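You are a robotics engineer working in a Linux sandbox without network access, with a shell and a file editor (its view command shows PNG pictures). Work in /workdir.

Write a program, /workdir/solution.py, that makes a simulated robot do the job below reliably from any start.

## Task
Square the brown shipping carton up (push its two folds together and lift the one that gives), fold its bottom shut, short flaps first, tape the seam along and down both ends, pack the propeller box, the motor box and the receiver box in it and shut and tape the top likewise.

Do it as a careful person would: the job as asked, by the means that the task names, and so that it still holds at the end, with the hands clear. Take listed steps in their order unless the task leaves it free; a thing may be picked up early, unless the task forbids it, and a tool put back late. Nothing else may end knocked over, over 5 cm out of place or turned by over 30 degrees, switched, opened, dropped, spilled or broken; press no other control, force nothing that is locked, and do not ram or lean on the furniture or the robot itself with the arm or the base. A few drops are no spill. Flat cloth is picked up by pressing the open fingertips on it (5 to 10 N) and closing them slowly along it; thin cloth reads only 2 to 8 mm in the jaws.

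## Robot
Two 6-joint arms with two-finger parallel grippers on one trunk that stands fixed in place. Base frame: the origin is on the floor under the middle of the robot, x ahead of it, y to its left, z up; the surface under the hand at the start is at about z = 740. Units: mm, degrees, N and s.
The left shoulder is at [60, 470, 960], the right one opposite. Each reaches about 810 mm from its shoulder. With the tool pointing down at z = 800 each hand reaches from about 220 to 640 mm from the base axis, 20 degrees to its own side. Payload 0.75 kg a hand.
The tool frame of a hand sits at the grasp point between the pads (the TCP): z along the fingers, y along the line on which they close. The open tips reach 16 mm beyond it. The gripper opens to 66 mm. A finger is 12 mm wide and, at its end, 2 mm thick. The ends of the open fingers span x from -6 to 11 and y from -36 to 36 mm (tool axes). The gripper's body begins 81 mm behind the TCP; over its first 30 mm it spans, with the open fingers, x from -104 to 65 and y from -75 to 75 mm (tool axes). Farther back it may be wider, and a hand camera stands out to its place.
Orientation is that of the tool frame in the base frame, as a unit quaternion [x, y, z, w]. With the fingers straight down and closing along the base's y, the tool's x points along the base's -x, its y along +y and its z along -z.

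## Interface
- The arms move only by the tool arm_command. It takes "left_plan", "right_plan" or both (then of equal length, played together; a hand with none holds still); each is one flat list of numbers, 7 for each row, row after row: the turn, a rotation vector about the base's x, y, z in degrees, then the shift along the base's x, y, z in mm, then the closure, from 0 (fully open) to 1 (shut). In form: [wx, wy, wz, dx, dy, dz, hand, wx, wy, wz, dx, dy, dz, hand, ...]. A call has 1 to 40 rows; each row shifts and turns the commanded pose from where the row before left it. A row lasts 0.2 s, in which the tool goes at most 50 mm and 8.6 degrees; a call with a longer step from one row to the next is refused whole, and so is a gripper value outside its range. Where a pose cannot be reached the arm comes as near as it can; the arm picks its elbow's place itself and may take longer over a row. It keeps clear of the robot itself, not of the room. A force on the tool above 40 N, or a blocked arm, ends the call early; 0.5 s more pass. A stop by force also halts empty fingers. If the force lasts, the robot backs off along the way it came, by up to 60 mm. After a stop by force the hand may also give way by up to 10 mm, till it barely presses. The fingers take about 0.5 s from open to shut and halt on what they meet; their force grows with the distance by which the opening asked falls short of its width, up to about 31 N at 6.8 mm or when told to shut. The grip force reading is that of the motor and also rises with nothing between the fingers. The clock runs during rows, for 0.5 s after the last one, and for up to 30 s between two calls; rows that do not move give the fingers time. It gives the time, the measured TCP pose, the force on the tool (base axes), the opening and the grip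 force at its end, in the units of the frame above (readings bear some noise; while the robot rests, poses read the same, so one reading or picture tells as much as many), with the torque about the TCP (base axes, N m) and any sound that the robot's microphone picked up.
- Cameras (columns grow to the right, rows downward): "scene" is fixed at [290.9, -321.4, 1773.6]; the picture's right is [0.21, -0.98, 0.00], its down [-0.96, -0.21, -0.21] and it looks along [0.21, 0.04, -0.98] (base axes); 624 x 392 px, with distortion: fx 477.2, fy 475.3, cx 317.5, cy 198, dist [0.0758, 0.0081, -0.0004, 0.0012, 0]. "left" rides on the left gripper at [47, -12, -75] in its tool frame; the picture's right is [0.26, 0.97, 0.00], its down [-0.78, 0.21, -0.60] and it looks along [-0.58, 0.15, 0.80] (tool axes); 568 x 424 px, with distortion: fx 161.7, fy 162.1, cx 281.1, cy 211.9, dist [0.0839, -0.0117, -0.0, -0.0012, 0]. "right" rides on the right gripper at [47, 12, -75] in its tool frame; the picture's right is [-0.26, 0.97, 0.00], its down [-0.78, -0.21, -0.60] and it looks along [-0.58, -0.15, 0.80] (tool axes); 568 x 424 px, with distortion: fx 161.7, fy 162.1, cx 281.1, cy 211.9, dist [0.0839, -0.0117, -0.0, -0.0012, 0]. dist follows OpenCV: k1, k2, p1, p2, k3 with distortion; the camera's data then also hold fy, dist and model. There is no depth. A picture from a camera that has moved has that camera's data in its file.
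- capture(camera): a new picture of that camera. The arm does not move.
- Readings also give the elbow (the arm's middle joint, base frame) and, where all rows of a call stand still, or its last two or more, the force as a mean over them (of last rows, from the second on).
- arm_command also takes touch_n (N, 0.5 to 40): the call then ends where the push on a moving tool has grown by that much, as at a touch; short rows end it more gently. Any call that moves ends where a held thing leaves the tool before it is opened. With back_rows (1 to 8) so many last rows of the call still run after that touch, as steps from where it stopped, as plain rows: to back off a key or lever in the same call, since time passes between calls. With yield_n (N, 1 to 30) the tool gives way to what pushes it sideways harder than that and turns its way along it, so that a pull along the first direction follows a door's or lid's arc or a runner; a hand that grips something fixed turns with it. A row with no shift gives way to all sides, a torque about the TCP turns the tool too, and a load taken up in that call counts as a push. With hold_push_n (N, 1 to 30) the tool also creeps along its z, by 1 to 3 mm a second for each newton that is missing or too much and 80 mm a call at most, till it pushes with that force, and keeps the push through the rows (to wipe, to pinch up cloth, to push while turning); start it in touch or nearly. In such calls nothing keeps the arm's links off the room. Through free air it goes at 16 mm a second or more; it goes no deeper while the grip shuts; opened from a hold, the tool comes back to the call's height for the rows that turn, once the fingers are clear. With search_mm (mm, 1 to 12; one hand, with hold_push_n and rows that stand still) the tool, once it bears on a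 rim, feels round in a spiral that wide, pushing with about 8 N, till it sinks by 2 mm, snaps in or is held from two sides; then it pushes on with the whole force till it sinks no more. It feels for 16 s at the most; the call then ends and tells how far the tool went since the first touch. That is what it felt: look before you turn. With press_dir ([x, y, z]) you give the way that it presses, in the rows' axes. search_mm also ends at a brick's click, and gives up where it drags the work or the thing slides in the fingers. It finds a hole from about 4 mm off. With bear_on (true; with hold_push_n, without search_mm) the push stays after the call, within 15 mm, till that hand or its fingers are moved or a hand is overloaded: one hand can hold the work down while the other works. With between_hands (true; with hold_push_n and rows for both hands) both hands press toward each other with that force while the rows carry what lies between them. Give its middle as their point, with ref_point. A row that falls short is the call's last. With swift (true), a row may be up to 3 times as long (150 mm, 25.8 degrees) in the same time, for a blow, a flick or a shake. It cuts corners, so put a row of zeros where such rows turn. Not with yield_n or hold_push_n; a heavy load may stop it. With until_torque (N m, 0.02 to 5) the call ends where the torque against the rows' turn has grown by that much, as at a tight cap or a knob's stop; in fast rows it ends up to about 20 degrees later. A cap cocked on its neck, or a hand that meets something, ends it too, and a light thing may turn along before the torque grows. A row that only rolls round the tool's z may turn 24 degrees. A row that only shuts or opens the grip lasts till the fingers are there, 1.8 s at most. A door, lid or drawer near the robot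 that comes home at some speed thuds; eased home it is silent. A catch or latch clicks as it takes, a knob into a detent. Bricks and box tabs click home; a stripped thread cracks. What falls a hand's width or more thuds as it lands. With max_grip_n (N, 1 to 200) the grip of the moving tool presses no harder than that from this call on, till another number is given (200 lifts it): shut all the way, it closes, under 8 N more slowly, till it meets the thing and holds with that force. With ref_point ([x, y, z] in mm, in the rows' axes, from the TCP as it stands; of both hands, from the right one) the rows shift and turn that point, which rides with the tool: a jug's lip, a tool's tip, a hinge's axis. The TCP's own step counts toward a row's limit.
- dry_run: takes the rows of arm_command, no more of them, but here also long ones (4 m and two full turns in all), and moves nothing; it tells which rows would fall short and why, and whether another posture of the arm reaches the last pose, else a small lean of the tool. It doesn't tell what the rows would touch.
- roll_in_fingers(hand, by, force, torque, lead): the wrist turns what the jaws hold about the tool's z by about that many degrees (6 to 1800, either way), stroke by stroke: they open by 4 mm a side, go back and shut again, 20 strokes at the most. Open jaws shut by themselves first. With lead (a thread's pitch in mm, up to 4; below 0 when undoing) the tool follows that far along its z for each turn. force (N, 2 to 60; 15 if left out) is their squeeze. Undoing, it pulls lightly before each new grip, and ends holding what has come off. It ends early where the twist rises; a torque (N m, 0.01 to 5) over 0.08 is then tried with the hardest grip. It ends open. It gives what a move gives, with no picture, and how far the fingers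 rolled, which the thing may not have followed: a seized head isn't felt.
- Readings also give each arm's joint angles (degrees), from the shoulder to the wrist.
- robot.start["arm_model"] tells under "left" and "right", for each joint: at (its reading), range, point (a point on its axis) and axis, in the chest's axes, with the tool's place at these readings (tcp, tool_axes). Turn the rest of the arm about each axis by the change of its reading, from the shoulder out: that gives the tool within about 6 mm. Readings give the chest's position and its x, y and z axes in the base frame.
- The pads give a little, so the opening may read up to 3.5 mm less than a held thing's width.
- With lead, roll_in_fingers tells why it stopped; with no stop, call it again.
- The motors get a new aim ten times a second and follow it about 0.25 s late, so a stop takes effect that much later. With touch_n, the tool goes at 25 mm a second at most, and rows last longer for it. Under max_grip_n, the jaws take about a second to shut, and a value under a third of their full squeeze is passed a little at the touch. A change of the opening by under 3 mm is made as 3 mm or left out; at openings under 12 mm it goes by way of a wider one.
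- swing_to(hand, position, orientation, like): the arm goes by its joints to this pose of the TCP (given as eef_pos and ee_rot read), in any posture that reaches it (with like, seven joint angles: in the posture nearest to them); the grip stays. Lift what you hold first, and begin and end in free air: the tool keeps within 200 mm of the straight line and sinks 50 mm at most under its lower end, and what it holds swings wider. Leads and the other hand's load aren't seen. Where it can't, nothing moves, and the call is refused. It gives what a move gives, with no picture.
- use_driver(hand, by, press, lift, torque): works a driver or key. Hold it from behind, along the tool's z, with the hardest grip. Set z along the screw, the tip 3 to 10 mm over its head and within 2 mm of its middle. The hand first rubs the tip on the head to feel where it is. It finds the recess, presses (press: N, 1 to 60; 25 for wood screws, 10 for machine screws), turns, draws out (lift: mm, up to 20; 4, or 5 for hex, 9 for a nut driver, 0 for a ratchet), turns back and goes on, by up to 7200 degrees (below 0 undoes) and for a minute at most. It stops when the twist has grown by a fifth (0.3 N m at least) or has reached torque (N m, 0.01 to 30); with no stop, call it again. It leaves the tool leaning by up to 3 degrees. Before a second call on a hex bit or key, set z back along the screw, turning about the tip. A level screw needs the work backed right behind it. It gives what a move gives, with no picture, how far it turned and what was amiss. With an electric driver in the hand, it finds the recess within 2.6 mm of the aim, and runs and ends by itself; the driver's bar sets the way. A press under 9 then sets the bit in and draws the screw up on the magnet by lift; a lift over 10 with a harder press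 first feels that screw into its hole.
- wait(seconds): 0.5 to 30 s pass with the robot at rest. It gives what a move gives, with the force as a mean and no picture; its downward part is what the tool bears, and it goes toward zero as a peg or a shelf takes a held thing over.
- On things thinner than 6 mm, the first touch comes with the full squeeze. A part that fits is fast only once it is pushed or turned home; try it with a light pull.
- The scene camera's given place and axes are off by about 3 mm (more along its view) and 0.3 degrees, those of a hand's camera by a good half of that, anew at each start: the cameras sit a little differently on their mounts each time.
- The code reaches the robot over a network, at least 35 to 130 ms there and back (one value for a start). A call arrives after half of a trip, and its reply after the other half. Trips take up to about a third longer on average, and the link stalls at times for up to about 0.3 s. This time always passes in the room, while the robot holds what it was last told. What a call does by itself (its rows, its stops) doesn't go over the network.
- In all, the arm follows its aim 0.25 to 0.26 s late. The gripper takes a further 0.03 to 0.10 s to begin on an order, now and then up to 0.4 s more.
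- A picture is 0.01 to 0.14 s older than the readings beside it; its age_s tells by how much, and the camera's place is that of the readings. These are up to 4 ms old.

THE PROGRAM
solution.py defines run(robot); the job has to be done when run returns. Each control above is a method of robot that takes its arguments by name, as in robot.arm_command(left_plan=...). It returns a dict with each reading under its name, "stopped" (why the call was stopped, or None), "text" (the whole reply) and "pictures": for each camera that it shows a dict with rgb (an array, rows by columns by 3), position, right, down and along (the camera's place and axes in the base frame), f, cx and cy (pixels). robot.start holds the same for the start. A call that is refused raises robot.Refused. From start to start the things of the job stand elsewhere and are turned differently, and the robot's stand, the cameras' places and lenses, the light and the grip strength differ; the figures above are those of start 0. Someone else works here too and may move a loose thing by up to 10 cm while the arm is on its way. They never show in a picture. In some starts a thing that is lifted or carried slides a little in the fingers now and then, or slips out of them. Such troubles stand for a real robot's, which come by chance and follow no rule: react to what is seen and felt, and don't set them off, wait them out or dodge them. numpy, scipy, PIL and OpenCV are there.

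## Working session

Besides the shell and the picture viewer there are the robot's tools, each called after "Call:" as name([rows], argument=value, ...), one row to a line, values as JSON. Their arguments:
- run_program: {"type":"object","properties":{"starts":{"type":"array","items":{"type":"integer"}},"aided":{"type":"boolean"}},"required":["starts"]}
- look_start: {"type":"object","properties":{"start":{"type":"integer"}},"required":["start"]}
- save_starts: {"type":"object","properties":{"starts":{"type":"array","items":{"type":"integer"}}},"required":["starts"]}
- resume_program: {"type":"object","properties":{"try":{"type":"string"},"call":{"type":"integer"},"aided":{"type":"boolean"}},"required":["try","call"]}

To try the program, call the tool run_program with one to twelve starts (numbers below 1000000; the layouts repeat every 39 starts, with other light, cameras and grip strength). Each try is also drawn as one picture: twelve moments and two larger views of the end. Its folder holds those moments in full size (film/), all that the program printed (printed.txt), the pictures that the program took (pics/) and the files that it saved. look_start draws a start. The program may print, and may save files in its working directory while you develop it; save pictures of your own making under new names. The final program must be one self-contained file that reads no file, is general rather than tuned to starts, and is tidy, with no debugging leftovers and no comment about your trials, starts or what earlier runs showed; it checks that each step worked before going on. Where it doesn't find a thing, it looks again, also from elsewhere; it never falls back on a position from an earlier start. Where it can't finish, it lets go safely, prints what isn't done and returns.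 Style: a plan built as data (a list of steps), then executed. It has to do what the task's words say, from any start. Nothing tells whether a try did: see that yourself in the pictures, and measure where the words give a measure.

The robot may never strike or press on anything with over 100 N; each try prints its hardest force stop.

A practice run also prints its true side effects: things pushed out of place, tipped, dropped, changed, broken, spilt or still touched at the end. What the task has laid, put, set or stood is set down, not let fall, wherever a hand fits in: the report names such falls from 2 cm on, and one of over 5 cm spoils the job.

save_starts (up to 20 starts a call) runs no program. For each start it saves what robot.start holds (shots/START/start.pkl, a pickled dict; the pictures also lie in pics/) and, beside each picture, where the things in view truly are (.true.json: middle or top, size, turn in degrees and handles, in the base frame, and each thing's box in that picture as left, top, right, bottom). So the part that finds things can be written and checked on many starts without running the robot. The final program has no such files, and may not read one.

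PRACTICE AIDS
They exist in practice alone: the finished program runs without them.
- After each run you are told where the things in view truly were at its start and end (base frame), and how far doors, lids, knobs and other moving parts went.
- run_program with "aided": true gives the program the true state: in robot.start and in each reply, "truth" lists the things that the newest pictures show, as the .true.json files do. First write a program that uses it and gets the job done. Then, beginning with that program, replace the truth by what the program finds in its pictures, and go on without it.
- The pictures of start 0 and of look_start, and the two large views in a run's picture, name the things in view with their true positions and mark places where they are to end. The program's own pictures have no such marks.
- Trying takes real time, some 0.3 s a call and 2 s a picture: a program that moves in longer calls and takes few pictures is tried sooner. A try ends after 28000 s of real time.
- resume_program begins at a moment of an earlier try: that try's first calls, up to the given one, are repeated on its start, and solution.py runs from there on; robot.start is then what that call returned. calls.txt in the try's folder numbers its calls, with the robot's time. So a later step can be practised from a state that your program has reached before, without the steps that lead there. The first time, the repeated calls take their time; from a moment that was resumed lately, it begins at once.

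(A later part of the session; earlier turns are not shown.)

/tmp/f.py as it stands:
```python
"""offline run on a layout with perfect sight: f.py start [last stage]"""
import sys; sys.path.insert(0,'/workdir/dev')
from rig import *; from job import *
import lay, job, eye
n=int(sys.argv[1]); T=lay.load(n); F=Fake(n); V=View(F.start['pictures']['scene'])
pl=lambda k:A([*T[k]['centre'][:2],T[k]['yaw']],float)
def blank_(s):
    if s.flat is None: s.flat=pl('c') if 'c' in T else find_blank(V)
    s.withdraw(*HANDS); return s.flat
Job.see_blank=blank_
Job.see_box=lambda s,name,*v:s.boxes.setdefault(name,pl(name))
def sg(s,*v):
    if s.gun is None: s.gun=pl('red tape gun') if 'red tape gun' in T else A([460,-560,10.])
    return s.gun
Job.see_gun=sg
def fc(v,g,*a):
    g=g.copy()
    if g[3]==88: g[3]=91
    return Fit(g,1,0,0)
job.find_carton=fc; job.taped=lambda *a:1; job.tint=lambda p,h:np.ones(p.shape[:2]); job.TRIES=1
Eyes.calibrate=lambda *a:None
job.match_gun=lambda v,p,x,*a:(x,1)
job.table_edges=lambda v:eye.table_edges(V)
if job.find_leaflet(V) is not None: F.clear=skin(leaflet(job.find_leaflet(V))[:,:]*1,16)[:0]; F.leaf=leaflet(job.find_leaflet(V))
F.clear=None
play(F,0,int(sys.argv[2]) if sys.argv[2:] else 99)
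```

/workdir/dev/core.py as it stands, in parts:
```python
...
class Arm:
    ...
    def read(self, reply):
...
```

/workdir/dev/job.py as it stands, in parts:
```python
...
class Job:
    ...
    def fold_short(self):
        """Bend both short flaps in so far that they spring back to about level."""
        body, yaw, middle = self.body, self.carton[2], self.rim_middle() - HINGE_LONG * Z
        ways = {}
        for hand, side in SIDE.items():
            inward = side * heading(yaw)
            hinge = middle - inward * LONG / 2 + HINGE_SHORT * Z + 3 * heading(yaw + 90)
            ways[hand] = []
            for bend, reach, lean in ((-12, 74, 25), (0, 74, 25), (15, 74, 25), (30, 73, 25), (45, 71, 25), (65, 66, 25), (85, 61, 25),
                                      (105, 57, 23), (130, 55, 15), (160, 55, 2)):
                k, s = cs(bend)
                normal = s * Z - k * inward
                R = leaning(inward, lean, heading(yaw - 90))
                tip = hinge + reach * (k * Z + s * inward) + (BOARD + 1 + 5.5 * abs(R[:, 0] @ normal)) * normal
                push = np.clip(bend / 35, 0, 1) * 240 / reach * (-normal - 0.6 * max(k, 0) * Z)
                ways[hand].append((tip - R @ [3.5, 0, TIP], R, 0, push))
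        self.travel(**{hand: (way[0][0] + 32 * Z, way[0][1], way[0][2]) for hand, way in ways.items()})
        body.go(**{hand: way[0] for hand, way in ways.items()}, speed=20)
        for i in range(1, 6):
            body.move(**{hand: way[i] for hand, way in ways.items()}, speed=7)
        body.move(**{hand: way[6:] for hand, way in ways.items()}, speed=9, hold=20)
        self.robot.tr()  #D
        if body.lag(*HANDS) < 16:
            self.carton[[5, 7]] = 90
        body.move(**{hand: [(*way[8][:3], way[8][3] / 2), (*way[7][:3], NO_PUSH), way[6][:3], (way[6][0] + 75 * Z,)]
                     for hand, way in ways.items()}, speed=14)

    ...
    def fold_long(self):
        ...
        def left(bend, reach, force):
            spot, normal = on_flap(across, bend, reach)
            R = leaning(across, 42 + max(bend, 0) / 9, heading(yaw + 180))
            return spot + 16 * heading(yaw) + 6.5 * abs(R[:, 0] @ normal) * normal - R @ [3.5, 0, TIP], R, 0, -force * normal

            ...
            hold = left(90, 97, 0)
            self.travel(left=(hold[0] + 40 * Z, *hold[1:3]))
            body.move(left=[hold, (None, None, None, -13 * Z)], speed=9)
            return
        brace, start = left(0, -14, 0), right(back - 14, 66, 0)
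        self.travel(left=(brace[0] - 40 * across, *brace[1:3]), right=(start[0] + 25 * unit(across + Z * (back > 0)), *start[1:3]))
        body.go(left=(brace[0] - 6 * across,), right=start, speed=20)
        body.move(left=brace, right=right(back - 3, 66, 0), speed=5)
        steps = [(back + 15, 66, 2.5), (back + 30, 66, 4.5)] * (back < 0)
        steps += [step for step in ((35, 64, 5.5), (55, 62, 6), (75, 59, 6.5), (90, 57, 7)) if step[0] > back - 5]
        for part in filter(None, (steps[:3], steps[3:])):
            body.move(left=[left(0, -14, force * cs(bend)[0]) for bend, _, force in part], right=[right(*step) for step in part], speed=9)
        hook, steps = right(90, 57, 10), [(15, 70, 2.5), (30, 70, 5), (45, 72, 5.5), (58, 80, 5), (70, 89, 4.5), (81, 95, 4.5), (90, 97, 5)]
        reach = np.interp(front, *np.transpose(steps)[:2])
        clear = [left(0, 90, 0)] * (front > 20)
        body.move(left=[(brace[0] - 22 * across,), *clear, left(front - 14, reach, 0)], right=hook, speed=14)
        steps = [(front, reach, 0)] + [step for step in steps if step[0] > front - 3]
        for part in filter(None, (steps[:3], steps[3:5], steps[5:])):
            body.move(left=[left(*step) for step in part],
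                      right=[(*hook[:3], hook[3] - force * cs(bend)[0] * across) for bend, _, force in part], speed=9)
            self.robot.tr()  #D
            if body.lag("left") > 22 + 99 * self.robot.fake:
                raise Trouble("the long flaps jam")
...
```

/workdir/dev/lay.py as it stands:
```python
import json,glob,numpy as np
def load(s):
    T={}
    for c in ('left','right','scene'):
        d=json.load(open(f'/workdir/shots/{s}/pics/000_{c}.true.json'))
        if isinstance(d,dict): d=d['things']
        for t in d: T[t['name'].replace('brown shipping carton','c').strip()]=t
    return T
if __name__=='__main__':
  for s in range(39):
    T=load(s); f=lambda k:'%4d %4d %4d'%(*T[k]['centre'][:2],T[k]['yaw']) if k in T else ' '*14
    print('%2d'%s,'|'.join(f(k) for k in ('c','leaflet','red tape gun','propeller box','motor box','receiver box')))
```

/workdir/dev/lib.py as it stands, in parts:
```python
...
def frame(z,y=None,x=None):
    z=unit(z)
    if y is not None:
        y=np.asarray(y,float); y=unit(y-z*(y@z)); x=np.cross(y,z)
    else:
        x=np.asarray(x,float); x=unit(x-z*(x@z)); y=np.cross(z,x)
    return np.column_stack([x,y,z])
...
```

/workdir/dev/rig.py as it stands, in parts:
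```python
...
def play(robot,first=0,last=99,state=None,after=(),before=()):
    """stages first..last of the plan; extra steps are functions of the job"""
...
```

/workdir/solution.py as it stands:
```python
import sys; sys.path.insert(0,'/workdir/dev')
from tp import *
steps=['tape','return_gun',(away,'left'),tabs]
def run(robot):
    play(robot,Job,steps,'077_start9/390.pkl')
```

```bash
cd /workdir; nproc; sed -i 's/if body.lag(\*HANDS) < 16:/if body.lag(*HANDS) < 16 + 99 * self.robot.fake:/' dev/job.py; grep -n "fake" dev/job.py; time python3 /tmp/f.py 9 > /tmp/f9.txt 2>&1; grep -E "^(####|FAILED|ALL|CRASH)|: " /tmp/f9.txt | head -40; tail -3 /tmp/f9.txt; python3 dev/lay.py
```

```text
2
671:        if body.lag(*HANDS) < 16 + 99 * self.robot.fake:
746:            if body.lag("left") > 22 + 99 * self.robot.fake:
861:        if body.lag(*HANDS) > 14 + 99 * self.robot.fake:
#### 0 calibrate the arms
#### 1 find the things
#### 2 set the boxes aside
#### 3 open the flat carton
#### 4 square the carton up
#### 5 fold the bottom's short flaps
#### 6 shut and tape the bottom
CRASH Traceback (most recent call last):
TypeError: can't multiply sequence by non-int of type 'numpy.bool'
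            ~~~~~~~~~~~~~~~~~~~~~~~~~~~~~~~~~~~~~~~~~~~~~^~~~~~~~~~~~
TypeError: can't multiply sequence by non-int of type 'numpy.bool'

 0  500 -244  -83|              |              | 535  101 -159| 435  -39   26| 573  -38   43
 1               | 768 -207  -92| 469 -577  -13| 562    2  134| 302  178   98| 421  115  -75
 2  258 -121  -90| 692 -157  -99|              | 397  203 -120| 384   37  -34| 506  179   78
 3  435 -105  -90|              | 454 -546   10| 366  231  173| 383  107  136| 547  195   80
 4  358 -122  -87|              |              | 416  124  -74| 606   73  113| 527  243   96
 5  362 -232  -94| 635 -267  -91| 430 -654   -4| 382    4 -169| 323  141  172| 560   62  -45
 6               |              |              | 485  119   67| 343  237   54| 508  262  -89
 7  358  -87  -90|              |              | 438  136  -81| 307  244 -111| 588  163  159
 8  373 -100  -83|              | 442 -481   -2| 433  250   83| 303  112 -103| 563  161   32
 9  385 -105  -90| 764 -190  -90| 404 -546   10| 475  112  -89| 356  182  141| 572  143  165
10  385 -105  -90|              |              | 390  145  -94| 300  200   53| 486  185 -112
11  385 -155  -90|              |              | 352  101 -176| 560   49  -13| 532  158  -23
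12  294 -168  -80| 688 -273  -94| 448 -584   -2| 337  178 -175| 315   19  -15| 489   26  166
13               |              |              | 380   19  176| 617   86  -80| 528  121  110
14               | 714 -290  -90| 354 -646   10| 340   45  -94| 250   88  174| 457  116  125
15               |              |              | 469  169  -21| 322  -17   43| 492    5  -28
16  445 -147  -95|              |              | 420   72   91| 560  254  120| 617   50   80
17  466 -110  -71|              |              | 450   97   18| 419  249 -151| 604  183  -37
18  421 -167 -111|              |              | 399  107   74| 306  102   93| 524   64 -119
19  388 -232  -64| 742 -264  -86|              | 390  180  -94| 323  -34   45| 631   69 -146
20  369   26  -88| 751 -116  -73|              | 461  244   28| 336  242   80| 619  235 -159
21               |              | 442 -565    8| 563   48  -73| 343   32   65| 571  180 -161
22  336  -79 -102|              | 475 -531  -15| 423  168   67| 226  160 -127| 558  172  -63
23  435 -155  -90|              | 454 -596   10| 389   32 -167| 342  157   57| 540   30 -108
24  400 -160  -94|              |              | 335   30    0| 320  174   79| 479  129  -58
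25  496  -22  -94|              |              | 405  236 -135| 308   76 -116| 609  184  -19
26  459  -86  -75|              |              | 460  173  167| 307  135  -66| 650  148    3
27               |              |              | 384  261  -29| 317  114   51| 652  129   80
28  292 -133  -76|              |              | 397  110  -96| 302  191   69| 511   20  180
29  435 -155  -90|              |              | 376  180    4| 456   53   74| 642   71  -21
30  434 -237 -124|              |              | 404   62  -57| 296   14  -94| 587   74   39
31  416  -46  -87|              |              | 431  207 -108| 327  258   94| 642  177  137
32               |              |              | 370  -14  135| 412  165  -30| 542  161  -66
33  388 -110  -74|              |              | 333  144 -135| 518  236  153| 558   74  175
34               | 756 -202  -95| 557 -583   34| 536   84   -4| 310   94  -62| 563  183  -37
35  327 -186  -90| 710 -172  -89|              | 414  185   87| 315   72   92| 497   21  102
36               |              |              | 655  156  -73| 520   51   27| 526  170  171
37  412 -127  -75|              |              | 481  236  -87| 380  141  101| 542   84   57
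38               |              |              | 473  -43   79| 351   70  -85| 576  -28  -62
real	0m3.423s
user	0m3.504s
sys	0m0.072s
```

```bash
cd /workdir; python3 - <<'E'
import re
s=open('dev/job.py').read()
s=s.replace("steps = [(back + 15, 66, 2.5), (back + 30, 66, 4.5)] * (back < 0)","steps = [(back + 15, 66, 2.5), (back + 30, 66, 4.5)] if back < 0 else []")
s=s.replace("clear = [left(0, 90, 0)] * (front > 20)","clear = [left(0, 90, 0)] if front > 20 else []")
open('dev/job.py','w').write(s)
E
time python3 /tmp/f.py 9 > /tmp/f9.txt 2>&1; grep -E "^(####|FAILED|ALL|CRASH)|: " /tmp/f9.txt | head -40; tail -3 /tmp/f9.txt; ls shots | wc -l; ls runs/080 runs/080/* | head -40
```

```text
#### 0 calibrate the arms
#### 1 find the things
#### 2 set the boxes aside
#### 3 open the flat carton
#### 4 square the carton up
#### 5 fold the bottom's short flaps
#### 6 shut and tape the bottom
#### 7 turn the carton over
#### 8 spread the top's long flaps
#### 9 pack the receiver box
    packed 7.421090909090909 {'name': 'receiver box', 'centre': [572.0, 143.0, 755.0], 'size': [100.0, 55.0, 30.0], 'yaw': 165.0, 'tilt': 0, 'foot_top_z': [740.0, 770.0], 'box': [218, 95, 255, 143]}
#### 10 pack the propeller box
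    packed 6.4787301587301585 {'name': 'propeller box', 'centre': [475.0, 112.0, 757.0], 'size': [140.0, 45.0, 35.0], 'yaw': -89.0, 'tilt': 0, 'foot_top_z': [740.0, 775.0], 'box': [214, 145, 274, 169]}
#### 11 pack the motor box
    packed 9.448148148148148 {'name': 'motor box', 'centre': [356.0, 182.0, 760.0], 'size': [90.0, 48.0, 40.0], 'yaw': 141.0, 'tilt': 0, 'foot_top_z': [740.0, 780.0], 'box': [190, 182, 227, 221]}
#### 12 fold the top's short flaps
#### 13 shut and tape the top
ALL DONE
[387 734s]  R p[240 -441 1049] e[0 -1 -1] r[0 0 0] F[0 0 0] w66
    sealed [1, 1, 1] None
ALL DONE
39
real	0m15.409s
user	0m15.393s
sys	0m0.168s
ls: cannot access 'runs/080': No such file or directory
ls: cannot access 'runs/080/*': No such file or directory
```

```bash
cd /workdir; ls runs | tail -8; cat dev/L; cat dev/TL; cat dev/V; cat > dev/build.py <<'E'
"""merge core, eye and job into a self-contained solution"""
import sys
HEAD=open('/workdir/dev/head.txt').read()
out=HEAD
for n in ('core','eye','job'):
    lines=[l for l in open(f'/workdir/dev/{n}.py').read().split('\n') if not l.endswith('#D')]
    t='\n'.join(lines).replace(' + 99 * self.robot.fake','').strip('\n')
    out+=t+('\n\n\n' if n!='job' else '\n')
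assert 'fake' not in out and 'truth' not in out and '#D' not in out
compile(out,'solution.py','exec')
open(sys.argv[1] if sys.argv[1:] else '/workdir/solution.py','w').write(out)
print(len(out.split('\n')),'lines')
E
cat > dev/head.txt <<'E'
"""Square a flat carton up, shut and tape its bottom, pack three boxes in it, and shut and tape its top.

The work is the list PLAN at the end of this file. Units are mm, degrees and N, in the robot's base frame.
"""
E
python3 dev/build.py /tmp/built.py
cat > dev/sol_dev.py <<'E'
import sys; sys.path.insert(0,'/workdir/dev')
from rig import *
def run(robot): play(robot)
E
cp dev/sol_dev.py solution.py
```

```text
076_start12
076_start14
076_start31
076_start9
077_start9
078_start9
079_start9
080_start9
#!/bin/bash
# print the newest log
d=$(ls -d /workdir/runs/* | tail -1); echo $d; cut -c1-${W:-170} $d/log.txt | ${@:-cat}; tail -5 $d/printed.txt
#!/bin/bash
# tape log: dir
awk '/== tape/{f=1} /== return/{f=0} f' $1/log.txt | grep -v -E "route|saved|==|truth|roller" | sed -E 's/R p\[[^]]*\] e\[[^]]*\] r\[[^]]*\] //; s/ w2[0-9]//; s/slip \[([^]]*)\] 0...//; s/ cant/ c/; s/ +/ /g' | awk '/^\[/{if(l)print l; l=$0; next}{l=l $0} END{print l}' | cut -c1-130
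#!/usr/bin/env python3
# V cols scale idx... [run=NNN]: montage of the newest run's pictures by order (negative from the end) -> v/a.png
import sys,glob,subprocess
a=sys.argv[1:]; run=sorted(glob.glob('/workdir/runs/*'))[-1]
if a[-1].startswith('run='): run=glob.glob('/workdir/runs/'+a.pop()[4:]+'*')[0]
fs=[f for f in sorted(glob.glob(run+'/pics/*.png')) if '/000_' not in f]
print(' '.join(f'{i}:{f.split("/")[-1][:-4]}' for i,f in enumerate(fs)) if len(a)<3 else '')
if len(a)>2: subprocess.run(['python3','/workdir/dev/mont.py','/workdir/v/a.png',a[0],a[1]]+[fs[int(i)] for i in a[2:]])
1756 lines
```

Call:
run_program(starts=[9,14,12,31,3,23], aided=true)

```text
start 9: the program ran to its end; ended at 543 s after 308 calls; force stops 0; side effects: none; picture: runs/081_start9/film.png
truly, at the start (base frame, mm): brown shipping carton middle [385.0, -105.0, 742.0], turned -90.0 degrees; propeller box middle [475.0, 112.0, 757.0], turned -89.0 degrees; brown shipping carton inside top [340.0, -105.0, 828.0], turned -90.0 degrees; motor box middle [356.0, 182.0, 760.0], turned 141.0 degrees; receiver box middle [572.0, 143.0, 755.0], turned 165.0 degrees; brown shipping carton back wall middle [385.0, -275.0, 752.0], turned to 178.0 degrees (shut 90.0, open 0.0); brown shipping carton back bottom flap middle [291.0, -275.0, 752.0], turned to 0.0 degrees (shut 90.0, open 0.0); brown shipping carton back top flap middle [479.0, -275.0, 752.0], turned to 0.0 degrees (shut 90.0, open 0.0); brown shipping carton front bottom flap middle [291.0, -105.0, 742.0], turned to 0.0 degrees (shut 90.0, open 0.0); brown shipping carton left wall middle [385.0, -70.0, 749.0], turned to 2.0 degrees (shut 90.0, open 0.0); brown shipping carton left bottom flap middle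 [295.0, -70.0, 749.0], turned to 0.0 degrees (shut 90.0, open 0.0); brown shipping carton front top flap middle [479.0, -105.0, 742.0], turned to 0.0 degrees (shut 90.0, open 0.0); brown shipping carton left top flap middle [475.0, -70.0, 749.0], turned to 0.0 degrees (shut 90.0, open 0.0); red tape gun middle [404.0, -546.0, 769.0], turned 10.0 degrees; leaflet middle [764.0, -190.0, 873.0], turned -90.0 degrees
truly, at the end (base frame, mm): brown shipping carton middle [380.0, 88.0, 792.0], turned 0.0 degrees; propeller box middle [412.0, 288.0, 757.0], turned 0.0 degrees; brown shipping carton inside top [380.0, 1.0, 748.0], turned 0.0 degrees; motor box middle [281.0, 288.0, 760.0], turned -180.0 degrees; receiver box middle [406.0, 28.0, 761.0], turned 91.0 degrees; red tape gun middle [415.0, -543.0, 769.0], turned 12.0 degrees; brown shipping carton front top flap middle [379.0, 111.0, 880.0], turned to -32.1 degrees (shut 90.0, open 0.0); brown shipping carton back top flap middle [387.0, -108.0, 880.0], turned to -31.7 degrees (shut 90.0, open 0.0)
truly, parts that move: brown shipping carton back wall turns from 90 (shut) to 0 (open) degrees: 178 at the start, 45 to 178 on the way, 92.3 at the end; brown shipping carton back bottom flap turns from 90 (shut) to 0 (open) degrees: 0 at the start, -62.3 to 90.4 on the way, 90 at the end; brown shipping carton back top flap turns from 90 (shut) to 0 (open) degrees: 0 at the start, -65.1 to 1.7 on the way, -31.7 at the end; brown shipping carton front bottom flap turns from 90 (shut) to 0 (open) degrees: 0 at the start, -6.5 to 90.3 on the way, 90.3 at the end; brown shipping carton left wall turns from 90 (shut) to 0 (open) degrees: 2 at the start, 2 to 135 on the way, 87.7 at the end; brown shipping carton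 left bottom flap turns from 90 (shut) to 0 (open) degrees: 0 at the start, -1.4 to 158.5 on the way, 90 at the end; brown shipping carton front top flap turns from 90 (shut) to 0 (open) degrees: 0 at the start, -66 to 1.5 on the way, -32.1 at the end; brown shipping carton left top flap turns from 90 (shut) to 0 (open) degrees: 0 at the start, -1.3 to 0 on the way, -1 at the end

start 14: the program ran to its end; ended at 838 s after 447 calls; force stops 0; side effects: none; picture: runs/081_start14/film.png
truly, at the start (base frame, mm): propeller box middle [340.0, 45.0, 757.0], turned -94.0 degrees; brown shipping carton inside top [366.0, -201.0, 828.0], turned -105.0 degrees; motor box middle [250.0, 88.0, 760.0], turned 174.0 degrees; receiver box middle [457.0, 116.0, 755.0], turned 125.0 degrees; brown shipping carton back top flap middle [454.0, -401.0, 752.0], turned to 0.0 degrees (shut 90.0, open 0.0); brown shipping carton back wall middle [363.0, -376.0, 752.0], turned to 178.0 degrees (shut 90.0, open 0.0); brown shipping carton front top flap middle [499.0, -238.0, 742.0], turned to 0.0 degrees (shut 90.0, open 0.0); brown shipping carton left top flap middle [505.0, -203.0, 749.0], turned to 0.0 degrees (shut 90.0, open 0.0); brown shipping carton left wall middle [418.0, -179.0, 749.0], turned to 2.0 degrees (shut 90.0, open 0.0); leaflet middle [714.0, -290.0, 873.0], turned -90.0 degrees; brown shipping carton back bottom flap middle [273.0, -352.0, 752.0], turned to 0.0 degrees (shut 90.0, open 0.0); brown shipping carton front bottom flap middle [318.0, -188.0, 742.0], turned to 0.0 degrees (shut 90.0, open 0.0); brown shipping carton left bottom flap middle [331.0, -155.0, 749.0], turned to 0.0 degrees (shut 90.0, open 0.0); red tape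 gun middle [354.0, -646.0, 769.0], turned 10.0 degrees
truly, at the end (base frame, mm): brown shipping carton middle [398.0, -15.0, 792.0], turned -20.0 degrees; red tape gun middle [360.0, -646.0, 769.0], turned 12.0 degrees; brown shipping carton back wall middle [346.0, -181.0, 792.0], turned to 92.3 degrees (shut 90.0, open 0.0); brown shipping carton back top flap middle [360.0, -140.0, 843.0], turned to 90.1 degrees (shut 90.0, open 0.0); brown shipping carton right top flap middle [446.0, -126.0, 837.0], turned to 93.4 degrees (shut 90.0, open 0.0); brown shipping carton left top flap middle [298.0, -70.0, 836.0], turned to 94.5 degrees (shut 90.0, open 0.0)
truly, parts that move: brown shipping carton back top flap turns from 90 (shut) to 0 (open) degrees: 0 at the start, -62.7 to 90.4 on the way, 90.1 at the end; brown shipping carton back wall turns from 90 (shut) to 0 (open) degrees: 178 at the start, 45.2 to 178 on the way, 92.3 at the end; brown shipping carton front top flap turns from 90 (shut) to 0 (open) degrees: 0 at the start, -63.6 to 90.4 on the way, 90.4 at the end; brown shipping carton left top flap turns from 90 (shut) to 0 (open) degrees: 0 at the start, -1.1 to 160.8 on the way, 94.5 at the end; brown shipping carton left wall turns from 90 (shut) to 0 (open) degrees: 2 at the start, 2 to 134.8 on the way, 87.7 at the end; brown shipping carton back bottom flap turns from 90 (shut) to 0 (open) degrees: 0 at the start, -61.4 to 90.4 on the way, 90 at the end; brown shipping carton front bottom flap turns from 90 (shut) to 0 (open) degrees: 0 at the start, -7.1 to 90.4 on the way, 90 at the end; brown shipping carton left bottom flap turns from 90 (shut) to 0 (open) degrees: 0 at the start, -1.3 to 158.6 on the way, 89.8 at the end

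start 12: the program ran to its end; ended at 826 s after 448 calls; force stops 0; side effects: none; picture: runs/081_start12/film.png
truly, at the start (base frame, mm): brown shipping carton middle [294.0, -168.0, 742.0], turned -80.0 degrees; propeller box middle [337.0, 178.0, 757.0], turned -175.0 degrees; brown shipping carton inside top [250.0, -176.0, 828.0], turned -80.0 degrees; motor box middle [315.0, 19.0, 760.0], turned -15.0 degrees; receiver box middle [489.0, 26.0, 755.0], turned 166.0 degrees; brown shipping carton back top flap middle [417.0, -318.0, 752.0], turned to 0.0 degrees (shut 90.0, open 0.0); brown shipping carton back wall middle [325.0, -335.0, 752.0], turned to 178.0 degrees (shut 90.0, open 0.0); brown shipping carton front top flap middle [386.0, -151.0, 742.0], turned to 0.0 degrees (shut 90.0, open 0.0); leaflet middle [688.0, -273.0, 873.0], turned -94.0 degrees; brown shipping carton back bottom flap middle [232.0, -352.0, 752.0], turned to 0.0 degrees (shut 90.0, open 0.0); brown shipping carton left top flap middle [376.0, -117.0, 749.0], turned to 0.0 degrees (shut 90.0, open 0.0); brown shipping carton left wall middle [287.0, -133.0, 749.0], turned to 2.0 degrees (shut 90.0, open 0.0); red tape gun middle [448.0, -584.0, 769.0], turned -2.0 degrees; brown shipping carton left bottom flap middle [199.0, -150.0, 749.0], turned to 0.0 degrees (shut 90.0, open 0.0); brown shipping carton front bottom flap middle [202.0, -185.0, 742.0], turned to 0.0 degrees (shut 90.0, open 0.0)
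truly, at the end (base frame, mm): brown shipping carton middle [393.0, -17.0, 792.0], turned -20.0 degrees; brown shipping carton back wall middle [340.0, -183.0, 792.0], turned to 92.3 degrees (shut 90.0, open 0.0); brown shipping carton back top flap middle [355.0, -142.0, 843.0], turned to 90.1 degrees (shut 90.0, open 0.0); red tape gun middle [456.0, -580.0, 769.0], turned 1.0 degrees; brown shipping carton right top flap middle [440.0, -128.0, 837.0], turned to 93.2 degrees (shut 90.0, open 0.0); brown shipping carton left top flap middle [293.0, -71.0, 835.0], turned to 95.7 degrees (shut 90.0, open 0.0)
truly, parts that move: brown shipping carton back top flap turns from 90 (shut) to 0 (open) degrees: 0 at the start, -63.4 to 90.4 on the way, 90.1 at the end; brown shipping carton back wall turns from 90 (shut) to 0 (open) degrees: 178 at the start, 45 to 178 on the way, 92.3 at the end; brown shipping carton front top flap turns from 90 (shut) to 0 (open) degrees: 0 at the start, -63.4 to 90.4 on the way, 90.4 at the end; brown shipping carton back bottom flap turns from 90 (shut) to 0 (open) degrees: 0 at the start, -61.8 to 90.4 on the way, 90 at the end; brown shipping carton left top flap turns from 90 (shut) to 0 (open) degrees: 0 at the start, -1.1 to 162.9 on the way, 95.7 at the end; brown shipping carton left wall turns from 90 (shut) to 0 (open) degrees: 2 at the start, 2 to 135 on the way, 87.7 at the end; brown shipping carton left bottom flap turns from 90 (shut) to 0 (open) degrees: 0 at the start, 0 to 159 on the way, 89.8 at the end; brown shipping carton front bottom flap turns from 90 (shut) to 0 (open) degrees: 0 at the start, -7.1 to 90.4 on the way, 90 at the end

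start 31: the program ran to its end; ended at 547 s after 310 calls; force stops 0; side effects: none; picture: runs/081_start31/film.png
truly, at the start (base frame, mm): brown shipping carton middle [416.0, -46.0, 742.0], turned -87.0 degrees; propeller box middle [431.0, 207.0, 757.0], turned -108.0 degrees; brown shipping carton inside top [371.0, -48.0, 828.0], turned -87.0 degrees; motor box middle [327.0, 258.0, 760.0], turned 94.0 degrees; receiver box middle [642.0, 177.0, 755.0], turned 137.0 degrees; brown shipping carton left bottom flap middle [324.0, -15.0, 749.0], turned to 0.0 degrees (shut 90.0, open 0.0); brown shipping carton front bottom flap middle [322.0, -50.0, 742.0], turned to 0.0 degrees (shut 90.0, open 0.0); brown shipping carton left wall middle [414.0, -11.0, 749.0], turned to 2.0 degrees (shut 90.0, open 0.0); brown shipping carton back bottom flap middle [330.0, -220.0, 752.0], turned to 0.0 degrees (shut 90.0, open 0.0); brown shipping carton left top flap middle [504.0, -6.0, 749.0], turned to 0.0 degrees (shut 90.0, open 0.0); brown shipping carton back wall middle [424.0, -215.0, 752.0], turned to 178.0 degrees (shut 90.0, open 0.0); brown shipping carton front top flap middle [510.0, -41.0, 742.0], turned to 0.0 degrees (shut 90.0, open 0.0); brown shipping carton back top flap middle [518.0, -211.0, 752.0], turned to 0.0 degrees (shut 90.0, open 0.0)
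truly, at the end (base frame, mm): brown shipping carton middle [379.0, 87.0, 792.0], turned 0.0 degrees; propeller box middle [437.0, 289.0, 757.0], turned 0.0 degrees; brown shipping carton inside top [379.0, 0.0, 748.0], turned 0.0 degrees; motor box middle [307.0, 292.0, 760.0], turned 179.0 degrees; receiver box middle [407.0, 25.0, 761.0], turned 90.0 degrees; red tape gun middle [450.0, -460.0, 769.0], turned 23.0 degrees; brown shipping carton front top flap middle [380.0, 109.0, 880.0], turned to -30.3 degrees (shut 90.0, open 0.0); brown shipping carton back top flap middle [384.0, -108.0, 880.0], turned to -30.6 degrees (shut 90.0, open 0.0)
truly, parts that move: brown shipping carton left bottom flap turns from 90 (shut) to 0 (open) degrees: 0 at the start, -1.3 to 155.7 on the way, 90 at the end; brown shipping carton front bottom flap turns from 90 (shut) to 0 (open) degrees: 0 at the start, -8 to 90.3 on the way, 90.2 at the end; brown shipping carton left wall turns from 90 (shut) to 0 (open) degrees: 2 at the start, 2 to 135 on the way, 87.8 at the end; brown shipping carton back bottom flap turns from 90 (shut) to 0 (open) degrees: 0 at the start, -63.2 to 90.4 on the way, 90 at the end; brown shipping carton left top flap turns from 90 (shut) to 0 (open) degrees: 0 at the start, -1.3 to 0 on the way, -0.9 at the end; brown shipping carton back wall turns from 90 (shut) to 0 (open) degrees: 178 at the start, 45 to 178 on the way, 92.2 at the end; brown shipping carton front top flap turns from 90 (shut) to 0 (open) degrees: 0 at the start, -62.8 to 1.5 on the way, -30.3 at the end; brown shipping carton back top flap turns from 90 (shut) to 0 (open) degrees: 0 at the start, -63 to 4.2 on the way, -30.6 at the end

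start 3: the program ran to its end; ended at 522 s after 296 calls; force stops 0; side effects: none; picture: runs/081_start3/film.png
truly, at the start (base frame, mm): brown shipping carton middle [435.0, -105.0, 742.0], turned -90.0 degrees; propeller box middle [366.0, 231.0, 757.0], turned 173.0 degrees; brown shipping carton inside top [390.0, -105.0, 828.0], turned -90.0 degrees; motor box middle [383.0, 107.0, 760.0], turned 136.0 degrees; receiver box middle [547.0, 195.0, 755.0], turned 80.0 degrees; brown shipping carton back bottom flap middle [341.0, -275.0, 752.0], turned to 0.0 degrees (shut 90.0, open 0.0); brown shipping carton back wall middle [435.0, -275.0, 752.0], turned to 178.0 degrees (shut 90.0, open 0.0); brown shipping carton front bottom flap middle [341.0, -105.0, 742.0], turned to 0.0 degrees (shut 90.0, open 0.0); brown shipping carton left bottom flap middle [345.0, -70.0, 749.0], turned to 0.0 degrees (shut 90.0, open 0.0); brown shipping carton left wall middle [435.0, -70.0, 749.0], turned to 2.0 degrees (shut 90.0, open 0.0); brown shipping carton back top flap middle [529.0, -275.0, 752.0], turned to 0.0 degrees (shut 90.0, open 0.0); brown shipping carton front top flap middle [529.0, -105.0, 742.0], turned to 0.0 degrees (shut 90.0, open 0.0); brown shipping carton left top flap middle [525.0, -70.0, 749.0], turned to 0.0 degrees (shut 90.0, open 0.0); red tape gun middle [454.0, -546.0, 769.0], turned 10.0 degrees
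truly, at the end (base frame, mm): brown shipping carton middle [374.0, 90.0, 792.0], turned 0.0 degrees; propeller box middle [329.0, 294.0, 757.0], turned -180.0 degrees; brown shipping carton inside top [374.0, 3.0, 748.0], turned 0.0 degrees; motor box middle [457.0, 295.0, 760.0], turned -180.0 degrees; receiver box middle [402.0, 28.0, 761.0], turned 90.0 degrees; red tape gun middle [457.0, -544.0, 769.0], turned 11.0 degrees; brown shipping carton back top flap middle [381.0, -106.0, 880.0], turned to -30.3 degrees (shut 90.0, open 0.0); brown shipping carton front top flap middle [374.0, 112.0, 880.0], turned to -30.3 degrees (shut 90.0, open 0.0)
truly, parts that move: brown shipping carton back bottom flap turns from 90 (shut) to 0 (open) degrees: 0 at the start, -61.7 to 90.4 on the way, 90 at the end; brown shipping carton back wall turns from 90 (shut) to 0 (open) degrees: 178 at the start, 45 to 178 on the way, 92.2 at the end; brown shipping carton front bottom flap turns from 90 (shut) to 0 (open) degrees: 0 at the start, -8.3 to 90.4 on the way, 90.3 at the end; brown shipping carton left bottom flap turns from 90 (shut) to 0 (open) degrees: 0 at the start, -1.4 to 158.7 on the way, 90 at the end; brown shipping carton left wall turns from 90 (shut) to 0 (open) degrees: 2 at the start, 2 to 135 on the way, 87.8 at the end; brown shipping carton back top flap turns from 90 (shut) to 0 (open) degrees: 0 at the start, -62.6 to 3.8 on the way, -30.3 at the end; brown shipping carton front top flap turns from 90 (shut) to 0 (open) degrees: 0 at the start, -62.9 to 1.5 on the way, -30.3 at the end; brown shipping carton left top flap turns from 90 (shut) to 0 (open) degrees: 0 at the start, -1.3 to 0 on the way, -0.9 at the end

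start 23: the program ran to its end; ended at 609 s after 354 calls; force stops 0; side effects: none; picture: runs/081_start23/film.png
truly, at the start (base frame, mm): brown shipping carton middle [435.0, -155.0, 742.0], turned -90.0 degrees; propeller box middle [389.0, 32.0, 757.0], turned -167.0 degrees; brown shipping carton inside top [390.0, -155.0, 828.0], turned -90.0 degrees; motor box middle [342.0, 157.0, 760.0], turned 57.0 degrees; receiver box middle [540.0, 30.0, 755.0], turned -108.0 degrees; brown shipping carton front bottom flap middle [341.0, -155.0, 742.0], turned to 0.0 degrees (shut 90.0, open 0.0); brown shipping carton left bottom flap middle [345.0, -120.0, 749.0], turned to 0.0 degrees (shut 90.0, open 0.0); brown shipping carton left wall middle [435.0, -120.0, 749.0], turned to 2.0 degrees (shut 90.0, open 0.0); brown shipping carton back bottom flap middle [341.0, -325.0, 752.0], turned to 0.0 degrees (shut 90.0, open 0.0); brown shipping carton back wall middle [435.0, -325.0, 752.0], turned to 178.0 degrees (shut 90.0, open 0.0); brown shipping carton front top flap middle [529.0, -155.0, 742.0], turned to 0.0 degrees (shut 90.0, open 0.0); brown shipping carton left top flap middle [525.0, -120.0, 749.0], turned to 0.0 degrees (shut 90.0, open 0.0); brown shipping carton back top flap middle [529.0, -325.0, 752.0], turned to 0.0 degrees (shut 90.0, open 0.0); red tape gun middle [454.0, -596.0, 769.0], turned 10.0 degrees
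truly, at the end (base frame, mm): brown shipping carton middle [381.0, 87.0, 792.0], turned -1.0 degrees; propeller box middle [432.0, 292.0, 757.0], turned -180.0 degrees; brown shipping carton inside top [380.0, 0.0, 748.0], turned -1.0 degrees; motor box middle [302.0, 291.0, 760.0], turned -180.0 degrees; receiver box middle [408.0, 27.0, 761.0], turned -91.0 degrees; brown shipping carton back top flap middle [384.0, -108.0, 881.0], turned to -28.8 degrees (shut 90.0, open 0.0); red tape gun middle [464.0, -595.0, 769.0], turned 11.0 degrees; brown shipping carton front top flap middle [381.0, 109.0, 880.0], turned to -30.5 degrees (shut 90.0, open 0.0)
truly, parts that move: brown shipping carton front bottom flap turns from 90 (shut) to 0 (open) degrees: 0 at the start, -6 to 90.4 on the way, 90.3 at the end; brown shipping carton left bottom flap turns from 90 (shut) to 0 (open) degrees: 0 at the start, -1.4 to 158.5 on the way, 90 at the end; brown shipping carton left wall turns from 90 (shut) to 0 (open) degrees: 2 at the start, 2 to 135 on the way, 87.8 at the end; brown shipping carton back bottom flap turns from 90 (shut) to 0 (open) degrees: 0 at the start, -61.8 to 90.4 on the way, 90 at the end; brown shipping carton back wall turns from 90 (shut) to 0 (open) degrees: 178 at the start, 45 to 178 on the way, 92.2 at the end; brown shipping carton front top flap turns from 90 (shut) to 0 (open) degrees: 0 at the start, -63.4 to 1.5 on the way, -30.5 at the end; brown shipping carton left top flap turns from 90 (shut) to 0 (open) degrees: 0 at the start, -1.3 to 0 on the way, -1 at the end; brown shipping carton back top flap turns from 90 (shut) to 0 (open) degrees: 0 at the start, -60.1 to 3.5 on the way, -28.8 at the end
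```

```bash
cd /workdir; for s in 9 14 12 31 3 23; do echo "=== $s"; grep -E "^(FAILED|ALL|CRASH)|^[a-z].*: |packed|sealed" runs/081_start$s/log.txt | cut -c1-150; done; grep -A40 "#### 9" runs/081_start9/log.txt | cut -c1-150 | head -70
```

```text
=== 9
== sealed
    sealed [np.float64(1.0), np.float64(1.0), np.float64(1.0)] {'name': 'red tape gun', 'centre': [415.0, -543.0, 769.0], 'size': [307.0, 125.0, 58.0]
== packed receiver box
    packed 0.0 {'name': 'receiver box', 'centre': [406.0, 28.0, 761.0], 'size': [100.0, 55.0, 30.0], 'yaw': 91.0, 'tilt': 5, 'foot_top_z': [744.0, 779
pack the receiver box: it did not work
pack the receiver box: the receiver box is out of reach
== packed receiver box
    packed 0.0 {'name': 'receiver box', 'centre': [406.0, 28.0, 761.0], 'size': [100.0, 55.0, 30.0], 'yaw': 91.0, 'tilt': 5, 'foot_top_z': [744.0, 779
pack the receiver box: the receiver box is out of reach
== packed receiver box
    packed 0.0 {'name': 'receiver box', 'centre': [406.0, 28.0, 761.0], 'size': [100.0, 55.0, 30.0], 'yaw': 91.0, 'tilt': 5, 'foot_top_z': [744.0, 779
pack the receiver box: the receiver box is out of reach
FAILED pack the receiver box
=== 14
== sealed
    sealed [np.float64(1.0), np.float64(1.0), np.float64(1.0)] {'name': 'red tape gun', 'centre': [355.0, -648.0, 769.0], 'size': [307.0, 125.0, 58.0]
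== packed receiver box
    packed 0.8290909090909091 {'name': 'receiver box', 'centre': [409.0, 31.0, 761.0], 'size': [100.0, 55.0, 30.0], 'yaw': 90.0, 'tilt': 5, 'foot_top_
== packed propeller box
    packed 0.7212698412698413 {'name': 'propeller box', 'centre': [360.0, -1.0, 764.0], 'size': [140.0, 45.0, 35.0], 'yaw': 91.0, 'tilt': 4, 'foot_top
== packed motor box
    packed 1.0888888888888888 {'name': 'motor box', 'centre': [382.0, 20.0, 799.0], 'size': [90.0, 48.0, 40.0], 'yaw': 90.0, 'tilt': 6, 'foot_top_z': 
== sealed
    sealed [np.float64(1.0), np.float64(1.0), np.float64(1.0)] {'name': 'red tape gun', 'centre': [360.0, -646.0, 769.0], 'size': [307.0, 125.0, 58.0]
ALL DONE
=== 12
== sealed
    sealed [np.float64(1.0), np.float64(1.0), np.float64(1.0)] {'name': 'red tape gun', 'centre': [451.0, -582.0, 769.0], 'size': [307.0, 125.0, 58.0]
== packed receiver box
    packed 0.7825454545454545 {'name': 'receiver box', 'centre': [401.0, 25.0, 761.0], 'size': [100.0, 55.0, 30.0], 'yaw': 90.0, 'tilt': 5, 'foot_top_
== packed propeller box
    packed 0.7441269841269841 {'name': 'propeller box', 'centre': [350.0, -5.0, 765.0], 'size': [140.0, 45.0, 35.0], 'yaw': 90.0, 'tilt': 0, 'foot_top
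== packed motor box
    packed 1.0851851851851853 {'name': 'motor box', 'centre': [376.0, 11.0, 799.0], 'size': [90.0, 48.0, 40.0], 'yaw': -89.0, 'tilt': 7, 'foot_top_z':
== sealed
    sealed [np.float64(1.0), np.float64(1.0), np.float64(1.0)] {'name': 'red tape gun', 'centre': [456.0, -580.0, 769.0], 'size': [307.0, 125.0, 58.0]
ALL DONE
=== 31
== sealed
    sealed [np.float64(1.0), np.float64(1.0), np.float64(1.0)] {'name': 'red tape gun', 'centre': [450.0, -460.0, 769.0], 'size': [307.0, 125.0, 58.0]
pack the receiver box: stopped in row 4 (left hand): the held thing left the tool; the commanded pose is now the measured one
== packed receiver box
    packed 0.0 {'name': 'receiver box', 'centre': [575.0, 290.0, 755.0], 'size': [100.0, 55.0, 30.0], 'yaw': 180.0, 'tilt': 0, 'foot_top_z': [740.0, 7
== packed receiver box
    packed 0.21818181818181817 {'name': 'receiver box', 'centre': [407.0, 25.0, 761.0], 'size': [100.0, 55.0, 30.0], 'yaw': 90.0, 'tilt': 5, 'foot_top
pack the receiver box: it did not work
pack the receiver box: the receiver box is out of reach
== packed receiver box
    packed 0.2210909090909091 {'name': 'receiver box', 'centre': [407.0, 25.0, 761.0], 'size': [100.0, 55.0, 30.0], 'yaw': 90.0, 'tilt': 5, 'foot_top_
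pack the receiver box: the receiver box is out of reach
FAILED pack the receiver box
=== 3
== sealed
    sealed [np.float64(1.0), np.float64(1.0), np.float64(1.0)] {'name': 'red tape gun', 'centre': [457.0, -544.0, 769.0], 'size': [307.0, 125.0, 58.0]
== packed receiver box
    packed 0.11054545454545454 {'name': 'receiver box', 'centre': [402.0, 28.0, 761.0], 'size': [100.0, 55.0, 30.0], 'yaw': 90.0, 'tilt': 5, 'foot_top
pack the receiver box: it did not work
pack the receiver box: the receiver box is out of reach
== packed receiver box
    packed 0.11927272727272727 {'name': 'receiver box', 'centre': [402.0, 28.0, 761.0], 'size': [100.0, 55.0, 30.0], 'yaw': 90.0, 'tilt': 5, 'foot_top
pack the receiver box: the receiver box is out of reach
== packed receiver box
    packed 0.09309090909090909 {'name': 'receiver box', 'centre': [402.0, 28.0, 761.0], 'size': [100.0, 55.0, 30.0], 'yaw': 90.0, 'tilt': 5, 'foot_top
pack the receiver box: the receiver box is out of reach
FAILED pack the receiver box
=== 23
set the boxes aside: the fingers missed the motor box
== sealed
    sealed [np.float64(1.0), np.float64(1.0), np.float64(1.0)] {'name': 'red tape gun', 'centre': [464.0, -595.0, 769.0], 'size': [307.0, 125.0, 58.0]
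== packed receiver box
    packed 0.0 {'name': 'receiver box', 'centre': [408.0, 27.0, 761.0], 'size': [100.0, 55.0, 30.0], 'yaw': -91.0, 'tilt': 5, 'foot_top_z': [744.0, 77
pack the receiver box: it did not work
pack the receiver box: the receiver box is not in sight
== packed receiver box
    packed 0.0 {'name': 'receiver box', 'centre': [408.0, 27.0, 761.0], 'size': [100.0, 55.0, 30.0], 'yaw': -91.0, 'tilt': 5, 'foot_top_z': [744.0, 77
pack the receiver box: the receiver box is not in sight
== packed receiver box
    packed 0.0 {'name': 'receiver box', 'centre': [408.0, 27.0, 761.0], 'size': [100.0, 55.0, 30.0], 'yaw': -91.0, 'tilt': 5, 'foot_top_z': [744.0, 77
pack the receiver box: the receiver box is out of reach
FAILED pack the receiver box
#### 9 pack the receiver box
== slide packing
== pack receiver box
[259 474s]  L p[578 287 827] e[-1 0 -5] r[0 1 0] F[-8 4 1] w66
[260 475s]  L p[578 289 825] e[-1 1 -7] r[0 1 0] F[12 -4 -2] w66
[261 476s]  L p[577 287 828] e[-2 0 -4] r[0 0 0] F[13 -5 -5] w66
   box receiver box [547.2 289.   -0.1] 1.0 [[546.0, 287.0, 755.0], 180.0]
[263 477s]  L p[579 287 797] e[1 -2 5] r[0 0 0] F[2 -1 3] w66
[264 478s]  L p[578 288 794] e[0 -1 2] r[0 0 0] F[1 -1 3] w66
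[265 479s]  L p[580 288 794] e[1 -1 2] r[0 0 0] F[-11 3 3] w66
[266 480s]  L p[577 289 761] e[-1 0 -1] r[0 0 0] F[2 -1 3] w66
[267 482s]  L p[579 290 762] e[1 1 0] r[0 0 0] F[-10 4 1] w53
[268 484s]  L p[577 290 826] e[-1 1 -6] r[0 1 0] F[1 0 -7] w53
[269 488s]  L p[395 -4 964] e[0 3 -3] r[1 0 0] F[0 0 2] w53
[270 489s]  L p[396 -6 968] e[1 1 1] r[0 0 0] F[-1 0 2] w53
[271 492s]  L p[408 -3 811] e[-2 0 -1] r[0 0 0] F[1 0 3] w53
[272 493s]  L p[410 -4 812] e[0 -1 0] r[0 0 0] F[-9 10 1] w53
[273 495s]  L p[409 -2 769] e[-1 1 0] r[0 0 0] F[1 -1 3] w53
[274 496s]  L p[409 -2 767] e[-1 1 -2] r[0 0 0] F[-6 6 3] w66
[275 498s]  L p[409 -1 831] e[-1 2 -8] r[0 0 0] F[0 -2 -6] w66
[276 500s]  L p[395 -5 961] e[1 2 -6] r[0 0 0] F[1 -2 -4] w66
== packed receiver box
[277 504s]  L p[240 442 1055] e[0 2 5] r[0 -1 0] F[4 0 3] w66
   carton [ 384.3    4.1 -179.9   92.1  -29.5    2.3  -32.3    0.6] 0.89
    packed 0.0 {'name': 'receiver box', 'centre': [406.0, 28.0, 761.0], 'size': [100.0, 55.0, 30.0], 'yaw': 91.0, 'tilt': 5, 'foot_top_z': [744.0, 779
pack the receiver box: it did not work
== slide packing
== pack receiver box
   box receiver box None 0 [[406.0, 28.0, 761.0], 91.0]
[281 507s]  L p[289 192 998] e[-1 2 -2] r[0 0 0] F[-6 6 -3] w66
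   box receiver box None 0 [[406.0, 28.0, 761.0], 91.0]
[283 508s]  L p[400 220 998] e[0 0 -2] r[0 0 0] F[-10 5 -2] w66
   box receiver box None 0 [[406.0, 28.0, 761.0], 91.0]
[285 510s]  L p[268 89 994] e[-2 -1 -6] r[1 0 0] F[8 -11 1] w66
   box receiver box [410.9  28.   90.6] 0.52 [[406.0, 28.0, 761.0], 91.0]
pack the receiver box: the receiver box is out of reach
[287 512s]  L p[268 89 994] e[0 0 0] r[0 0 0] F[8 -10 1] w66
[288 514s]  L p[277 89 1071] e[1 0 3] r[0 0 0] F[-7 11 -5] w66
[289 516s]  R p[232 -443 1050] e[-2 -2 0] r[0 0 0] F[5 1 3] w66
[290 518s]  R p[228 -443 1125] e[-2 -2 0] r[0 0 0] F[-2 -1 -5] w66
[291 521s]  L p[239 443 1056] e[-1 3 6] r[0 -1 0] F[4 0 4] w66
```

```bash
cd /workdir; for s in 9 14 31 3 23; do grep -A3 -m1 "== packed rec" runs/081_start$s/log.txt | head -3|cut -c1-80; done; ls runs/081_start9/pics/*scene.png | tail -12 | xargs -n1 basename | tr '\n' ' '; cat dev/mont.py; cat dev/crop.py
```

```text
== packed receiver box
[277 504s]  L p[240 442 1055] e[0 2 5] r[0 -1 0] F[4 0 3] w66
   carton [ 384.3    4.1 -179.9   92.1  -29.5    2.3  -32.3    0.6] 0.89
== packed receiver box
[280 537s]  L p[241 440 1054] e[1 0 4] r[0 -1 0] F[3 -1 3] w66
   carton [ 379.9    4.7 -180.2   92.3  -29.3   -0.9  -29.6    0.4] 0.99
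== packed receiver box
   carton [ 384.9    2.6 -180.2   92.2  -29.3    7.8  -31.     1. ] 0.94
    packed 0.0 {'name': 'receiver box', 'centre': [575.0, 290.0, 755.0], 'size':
== packed receiver box
[265 484s]  L p[239 441 1058] e[-1 1 8] r[0 -1 0] F[3 0 3] w66
   carton [ 380.7   -0.2 -180.    92.2  -28.2   -2.6  -30.6    1.2] 0.97
== packed receiver box
[305 553s]  L p[240 442 1057] e[0 2 7] r[0 -2 0] F[4 -2 3] w66
   carton [ 383.8   -1.1 -181.2   91.9  -27.9   -1.8  -29.4    1. ] 0.97
262_scene.png 263_scene.png 279_scene.png 284_scene.png 292_scene.png 313_scene.png 314_scene.png 315_scene.png 328_scene.png 329_scene.png 336_scene.png 337_scene.png import sys,cv2,numpy as np,glob
# mont.py out cols scale files...
out,cols,sc=sys.argv[1],int(sys.argv[2]),float(sys.argv[3]); fs=sys.argv[4:]
ims=[]
for f in fs:
    im=cv2.imread(f); c=np.zeros((424,624,3),np.uint8); im=im[:424,:624]; c[:im.shape[0],:im.shape[1]]=im
    c=cv2.resize(c,None,fx=sc,fy=sc,interpolation=cv2.INTER_CUBIC if sc>1 else cv2.INTER_AREA)
    cv2.putText(c,f.split('/')[-1][:-4],(4,16),0,0.55,(0,255,255),2); ims.append(c)
while len(ims)%cols: ims.append(ims[0]*0)
cv2.imwrite(out,np.vstack([np.hstack(ims[i:i+cols]) for i in range(0,len(ims),cols)]))
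import sys,cv2,numpy as np
# crop.py out cols size  file:x,y,r ...
out,cols,S=sys.argv[1],int(sys.argv[2]),int(sys.argv[3]); ims=[]
for a in sys.argv[4:]:
    f,c=a.split(':'); x,y,r=map(int,c.split(',')); im=cv2.imread(f)
    k=S/(2*r); M=np.array([[k,0,-(x-r)*k],[0,k,-(y-r)*k]]); c=cv2.warpAffine(im,M,(S,S),flags=cv2.INTER_CUBIC)
    st=10 if r<=60 else 20 if r<=120 else 50
    for t in range((x-r)//st*st+st,x+r,st): cv2.putText(c,str(t),(int((t-x+r)*k)-10,S-8),0,0.35,(255,0,255),1); cv2.line(c,(int((t-x+r)*k),S-6),(int((t-x+r)*k),S),(255,0,255))
    for t in range((y-r)//st*st+st,y+r,st): cv2.putText(c,str(t),(8,int((t-y+r)*k)+4),0,0.35,(255,0,255),1); cv2.line(c,(0,int((t-y+r)*k)),(6,int((t-y+r)*k)),(255,0,255))
    cv2.putText(c,f.split('/')[-1][:-4],(40,16),0,0.55,(0,255,255),2); ims.append(c)
while len(ims)%cols: ims.append(ims[0]*0)
cv2.imwrite(out,np.vstack([np.hstack(ims[i:i+cols]) for i in range(0,len(ims),cols)]))
```

```bash
cd /workdir; a=""; for s in 9 14 12 31 3 23; do f=$(ls runs/081_start$s/pics/*scene.png | tail -1); [ $s = 14 ] && f=$(ls runs/081_start$s/pics/*scene.png | awk -F/ '$4+0>=0' | sed -n 27p); a="$a $f:235,235,75"; done; python3 dev/crop.py v/a.png 3 400 $a; ls runs/081_start14/pics/*scene.png | xargs -n1 basename | tr '\n' ' '; cat runs/081_start14/pics/$(ls runs/081_start14/pics | grep scene.json | sed -n 5p) | head -c 900
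```

```text
000_scene.png 002_scene.png 003_scene.png 027_scene.png 028_scene.png 077_scene.png 078_scene.png 079_scene.png 080_scene.png 089_scene.png 098_scene.png 112_scene.png 123_scene.png 125_scene.png 129_scene.png 135_scene.png 138_scene.png 141_scene.png 153_scene.png 157_scene.png 169_scene.png 181_scene.png 183_scene.png 185_scene.png 189_scene.png 264_scene.png 265_scene.png 281_scene.png 286_scene.png 297_scene.png 316_scene.png 317_scene.png 335_scene.png 336_scene.png 354_scene.png 355_scene.png 365_scene.png 377_scene.png 381_scene.png 390_scene.png 399_scene.png 401_scene.png 403_scene.png 407_scene.png 479_scene.png 480_scene.png {"position": [163.7, -329.7, 1752.6], "right": [0.4861, -0.8739, 0.0], "down": [-0.8391, -0.4667, -0.2795], "along": [0.2443, 0.1359, -0.9601], "f": 519.0, "cx": 317.5, "cy": 198.0, "fy": 516.9, "dist": [0.0758, 0.0081, -0.0004, 0.0012, 0], "model": "radial", "age_s": 0.054}
```

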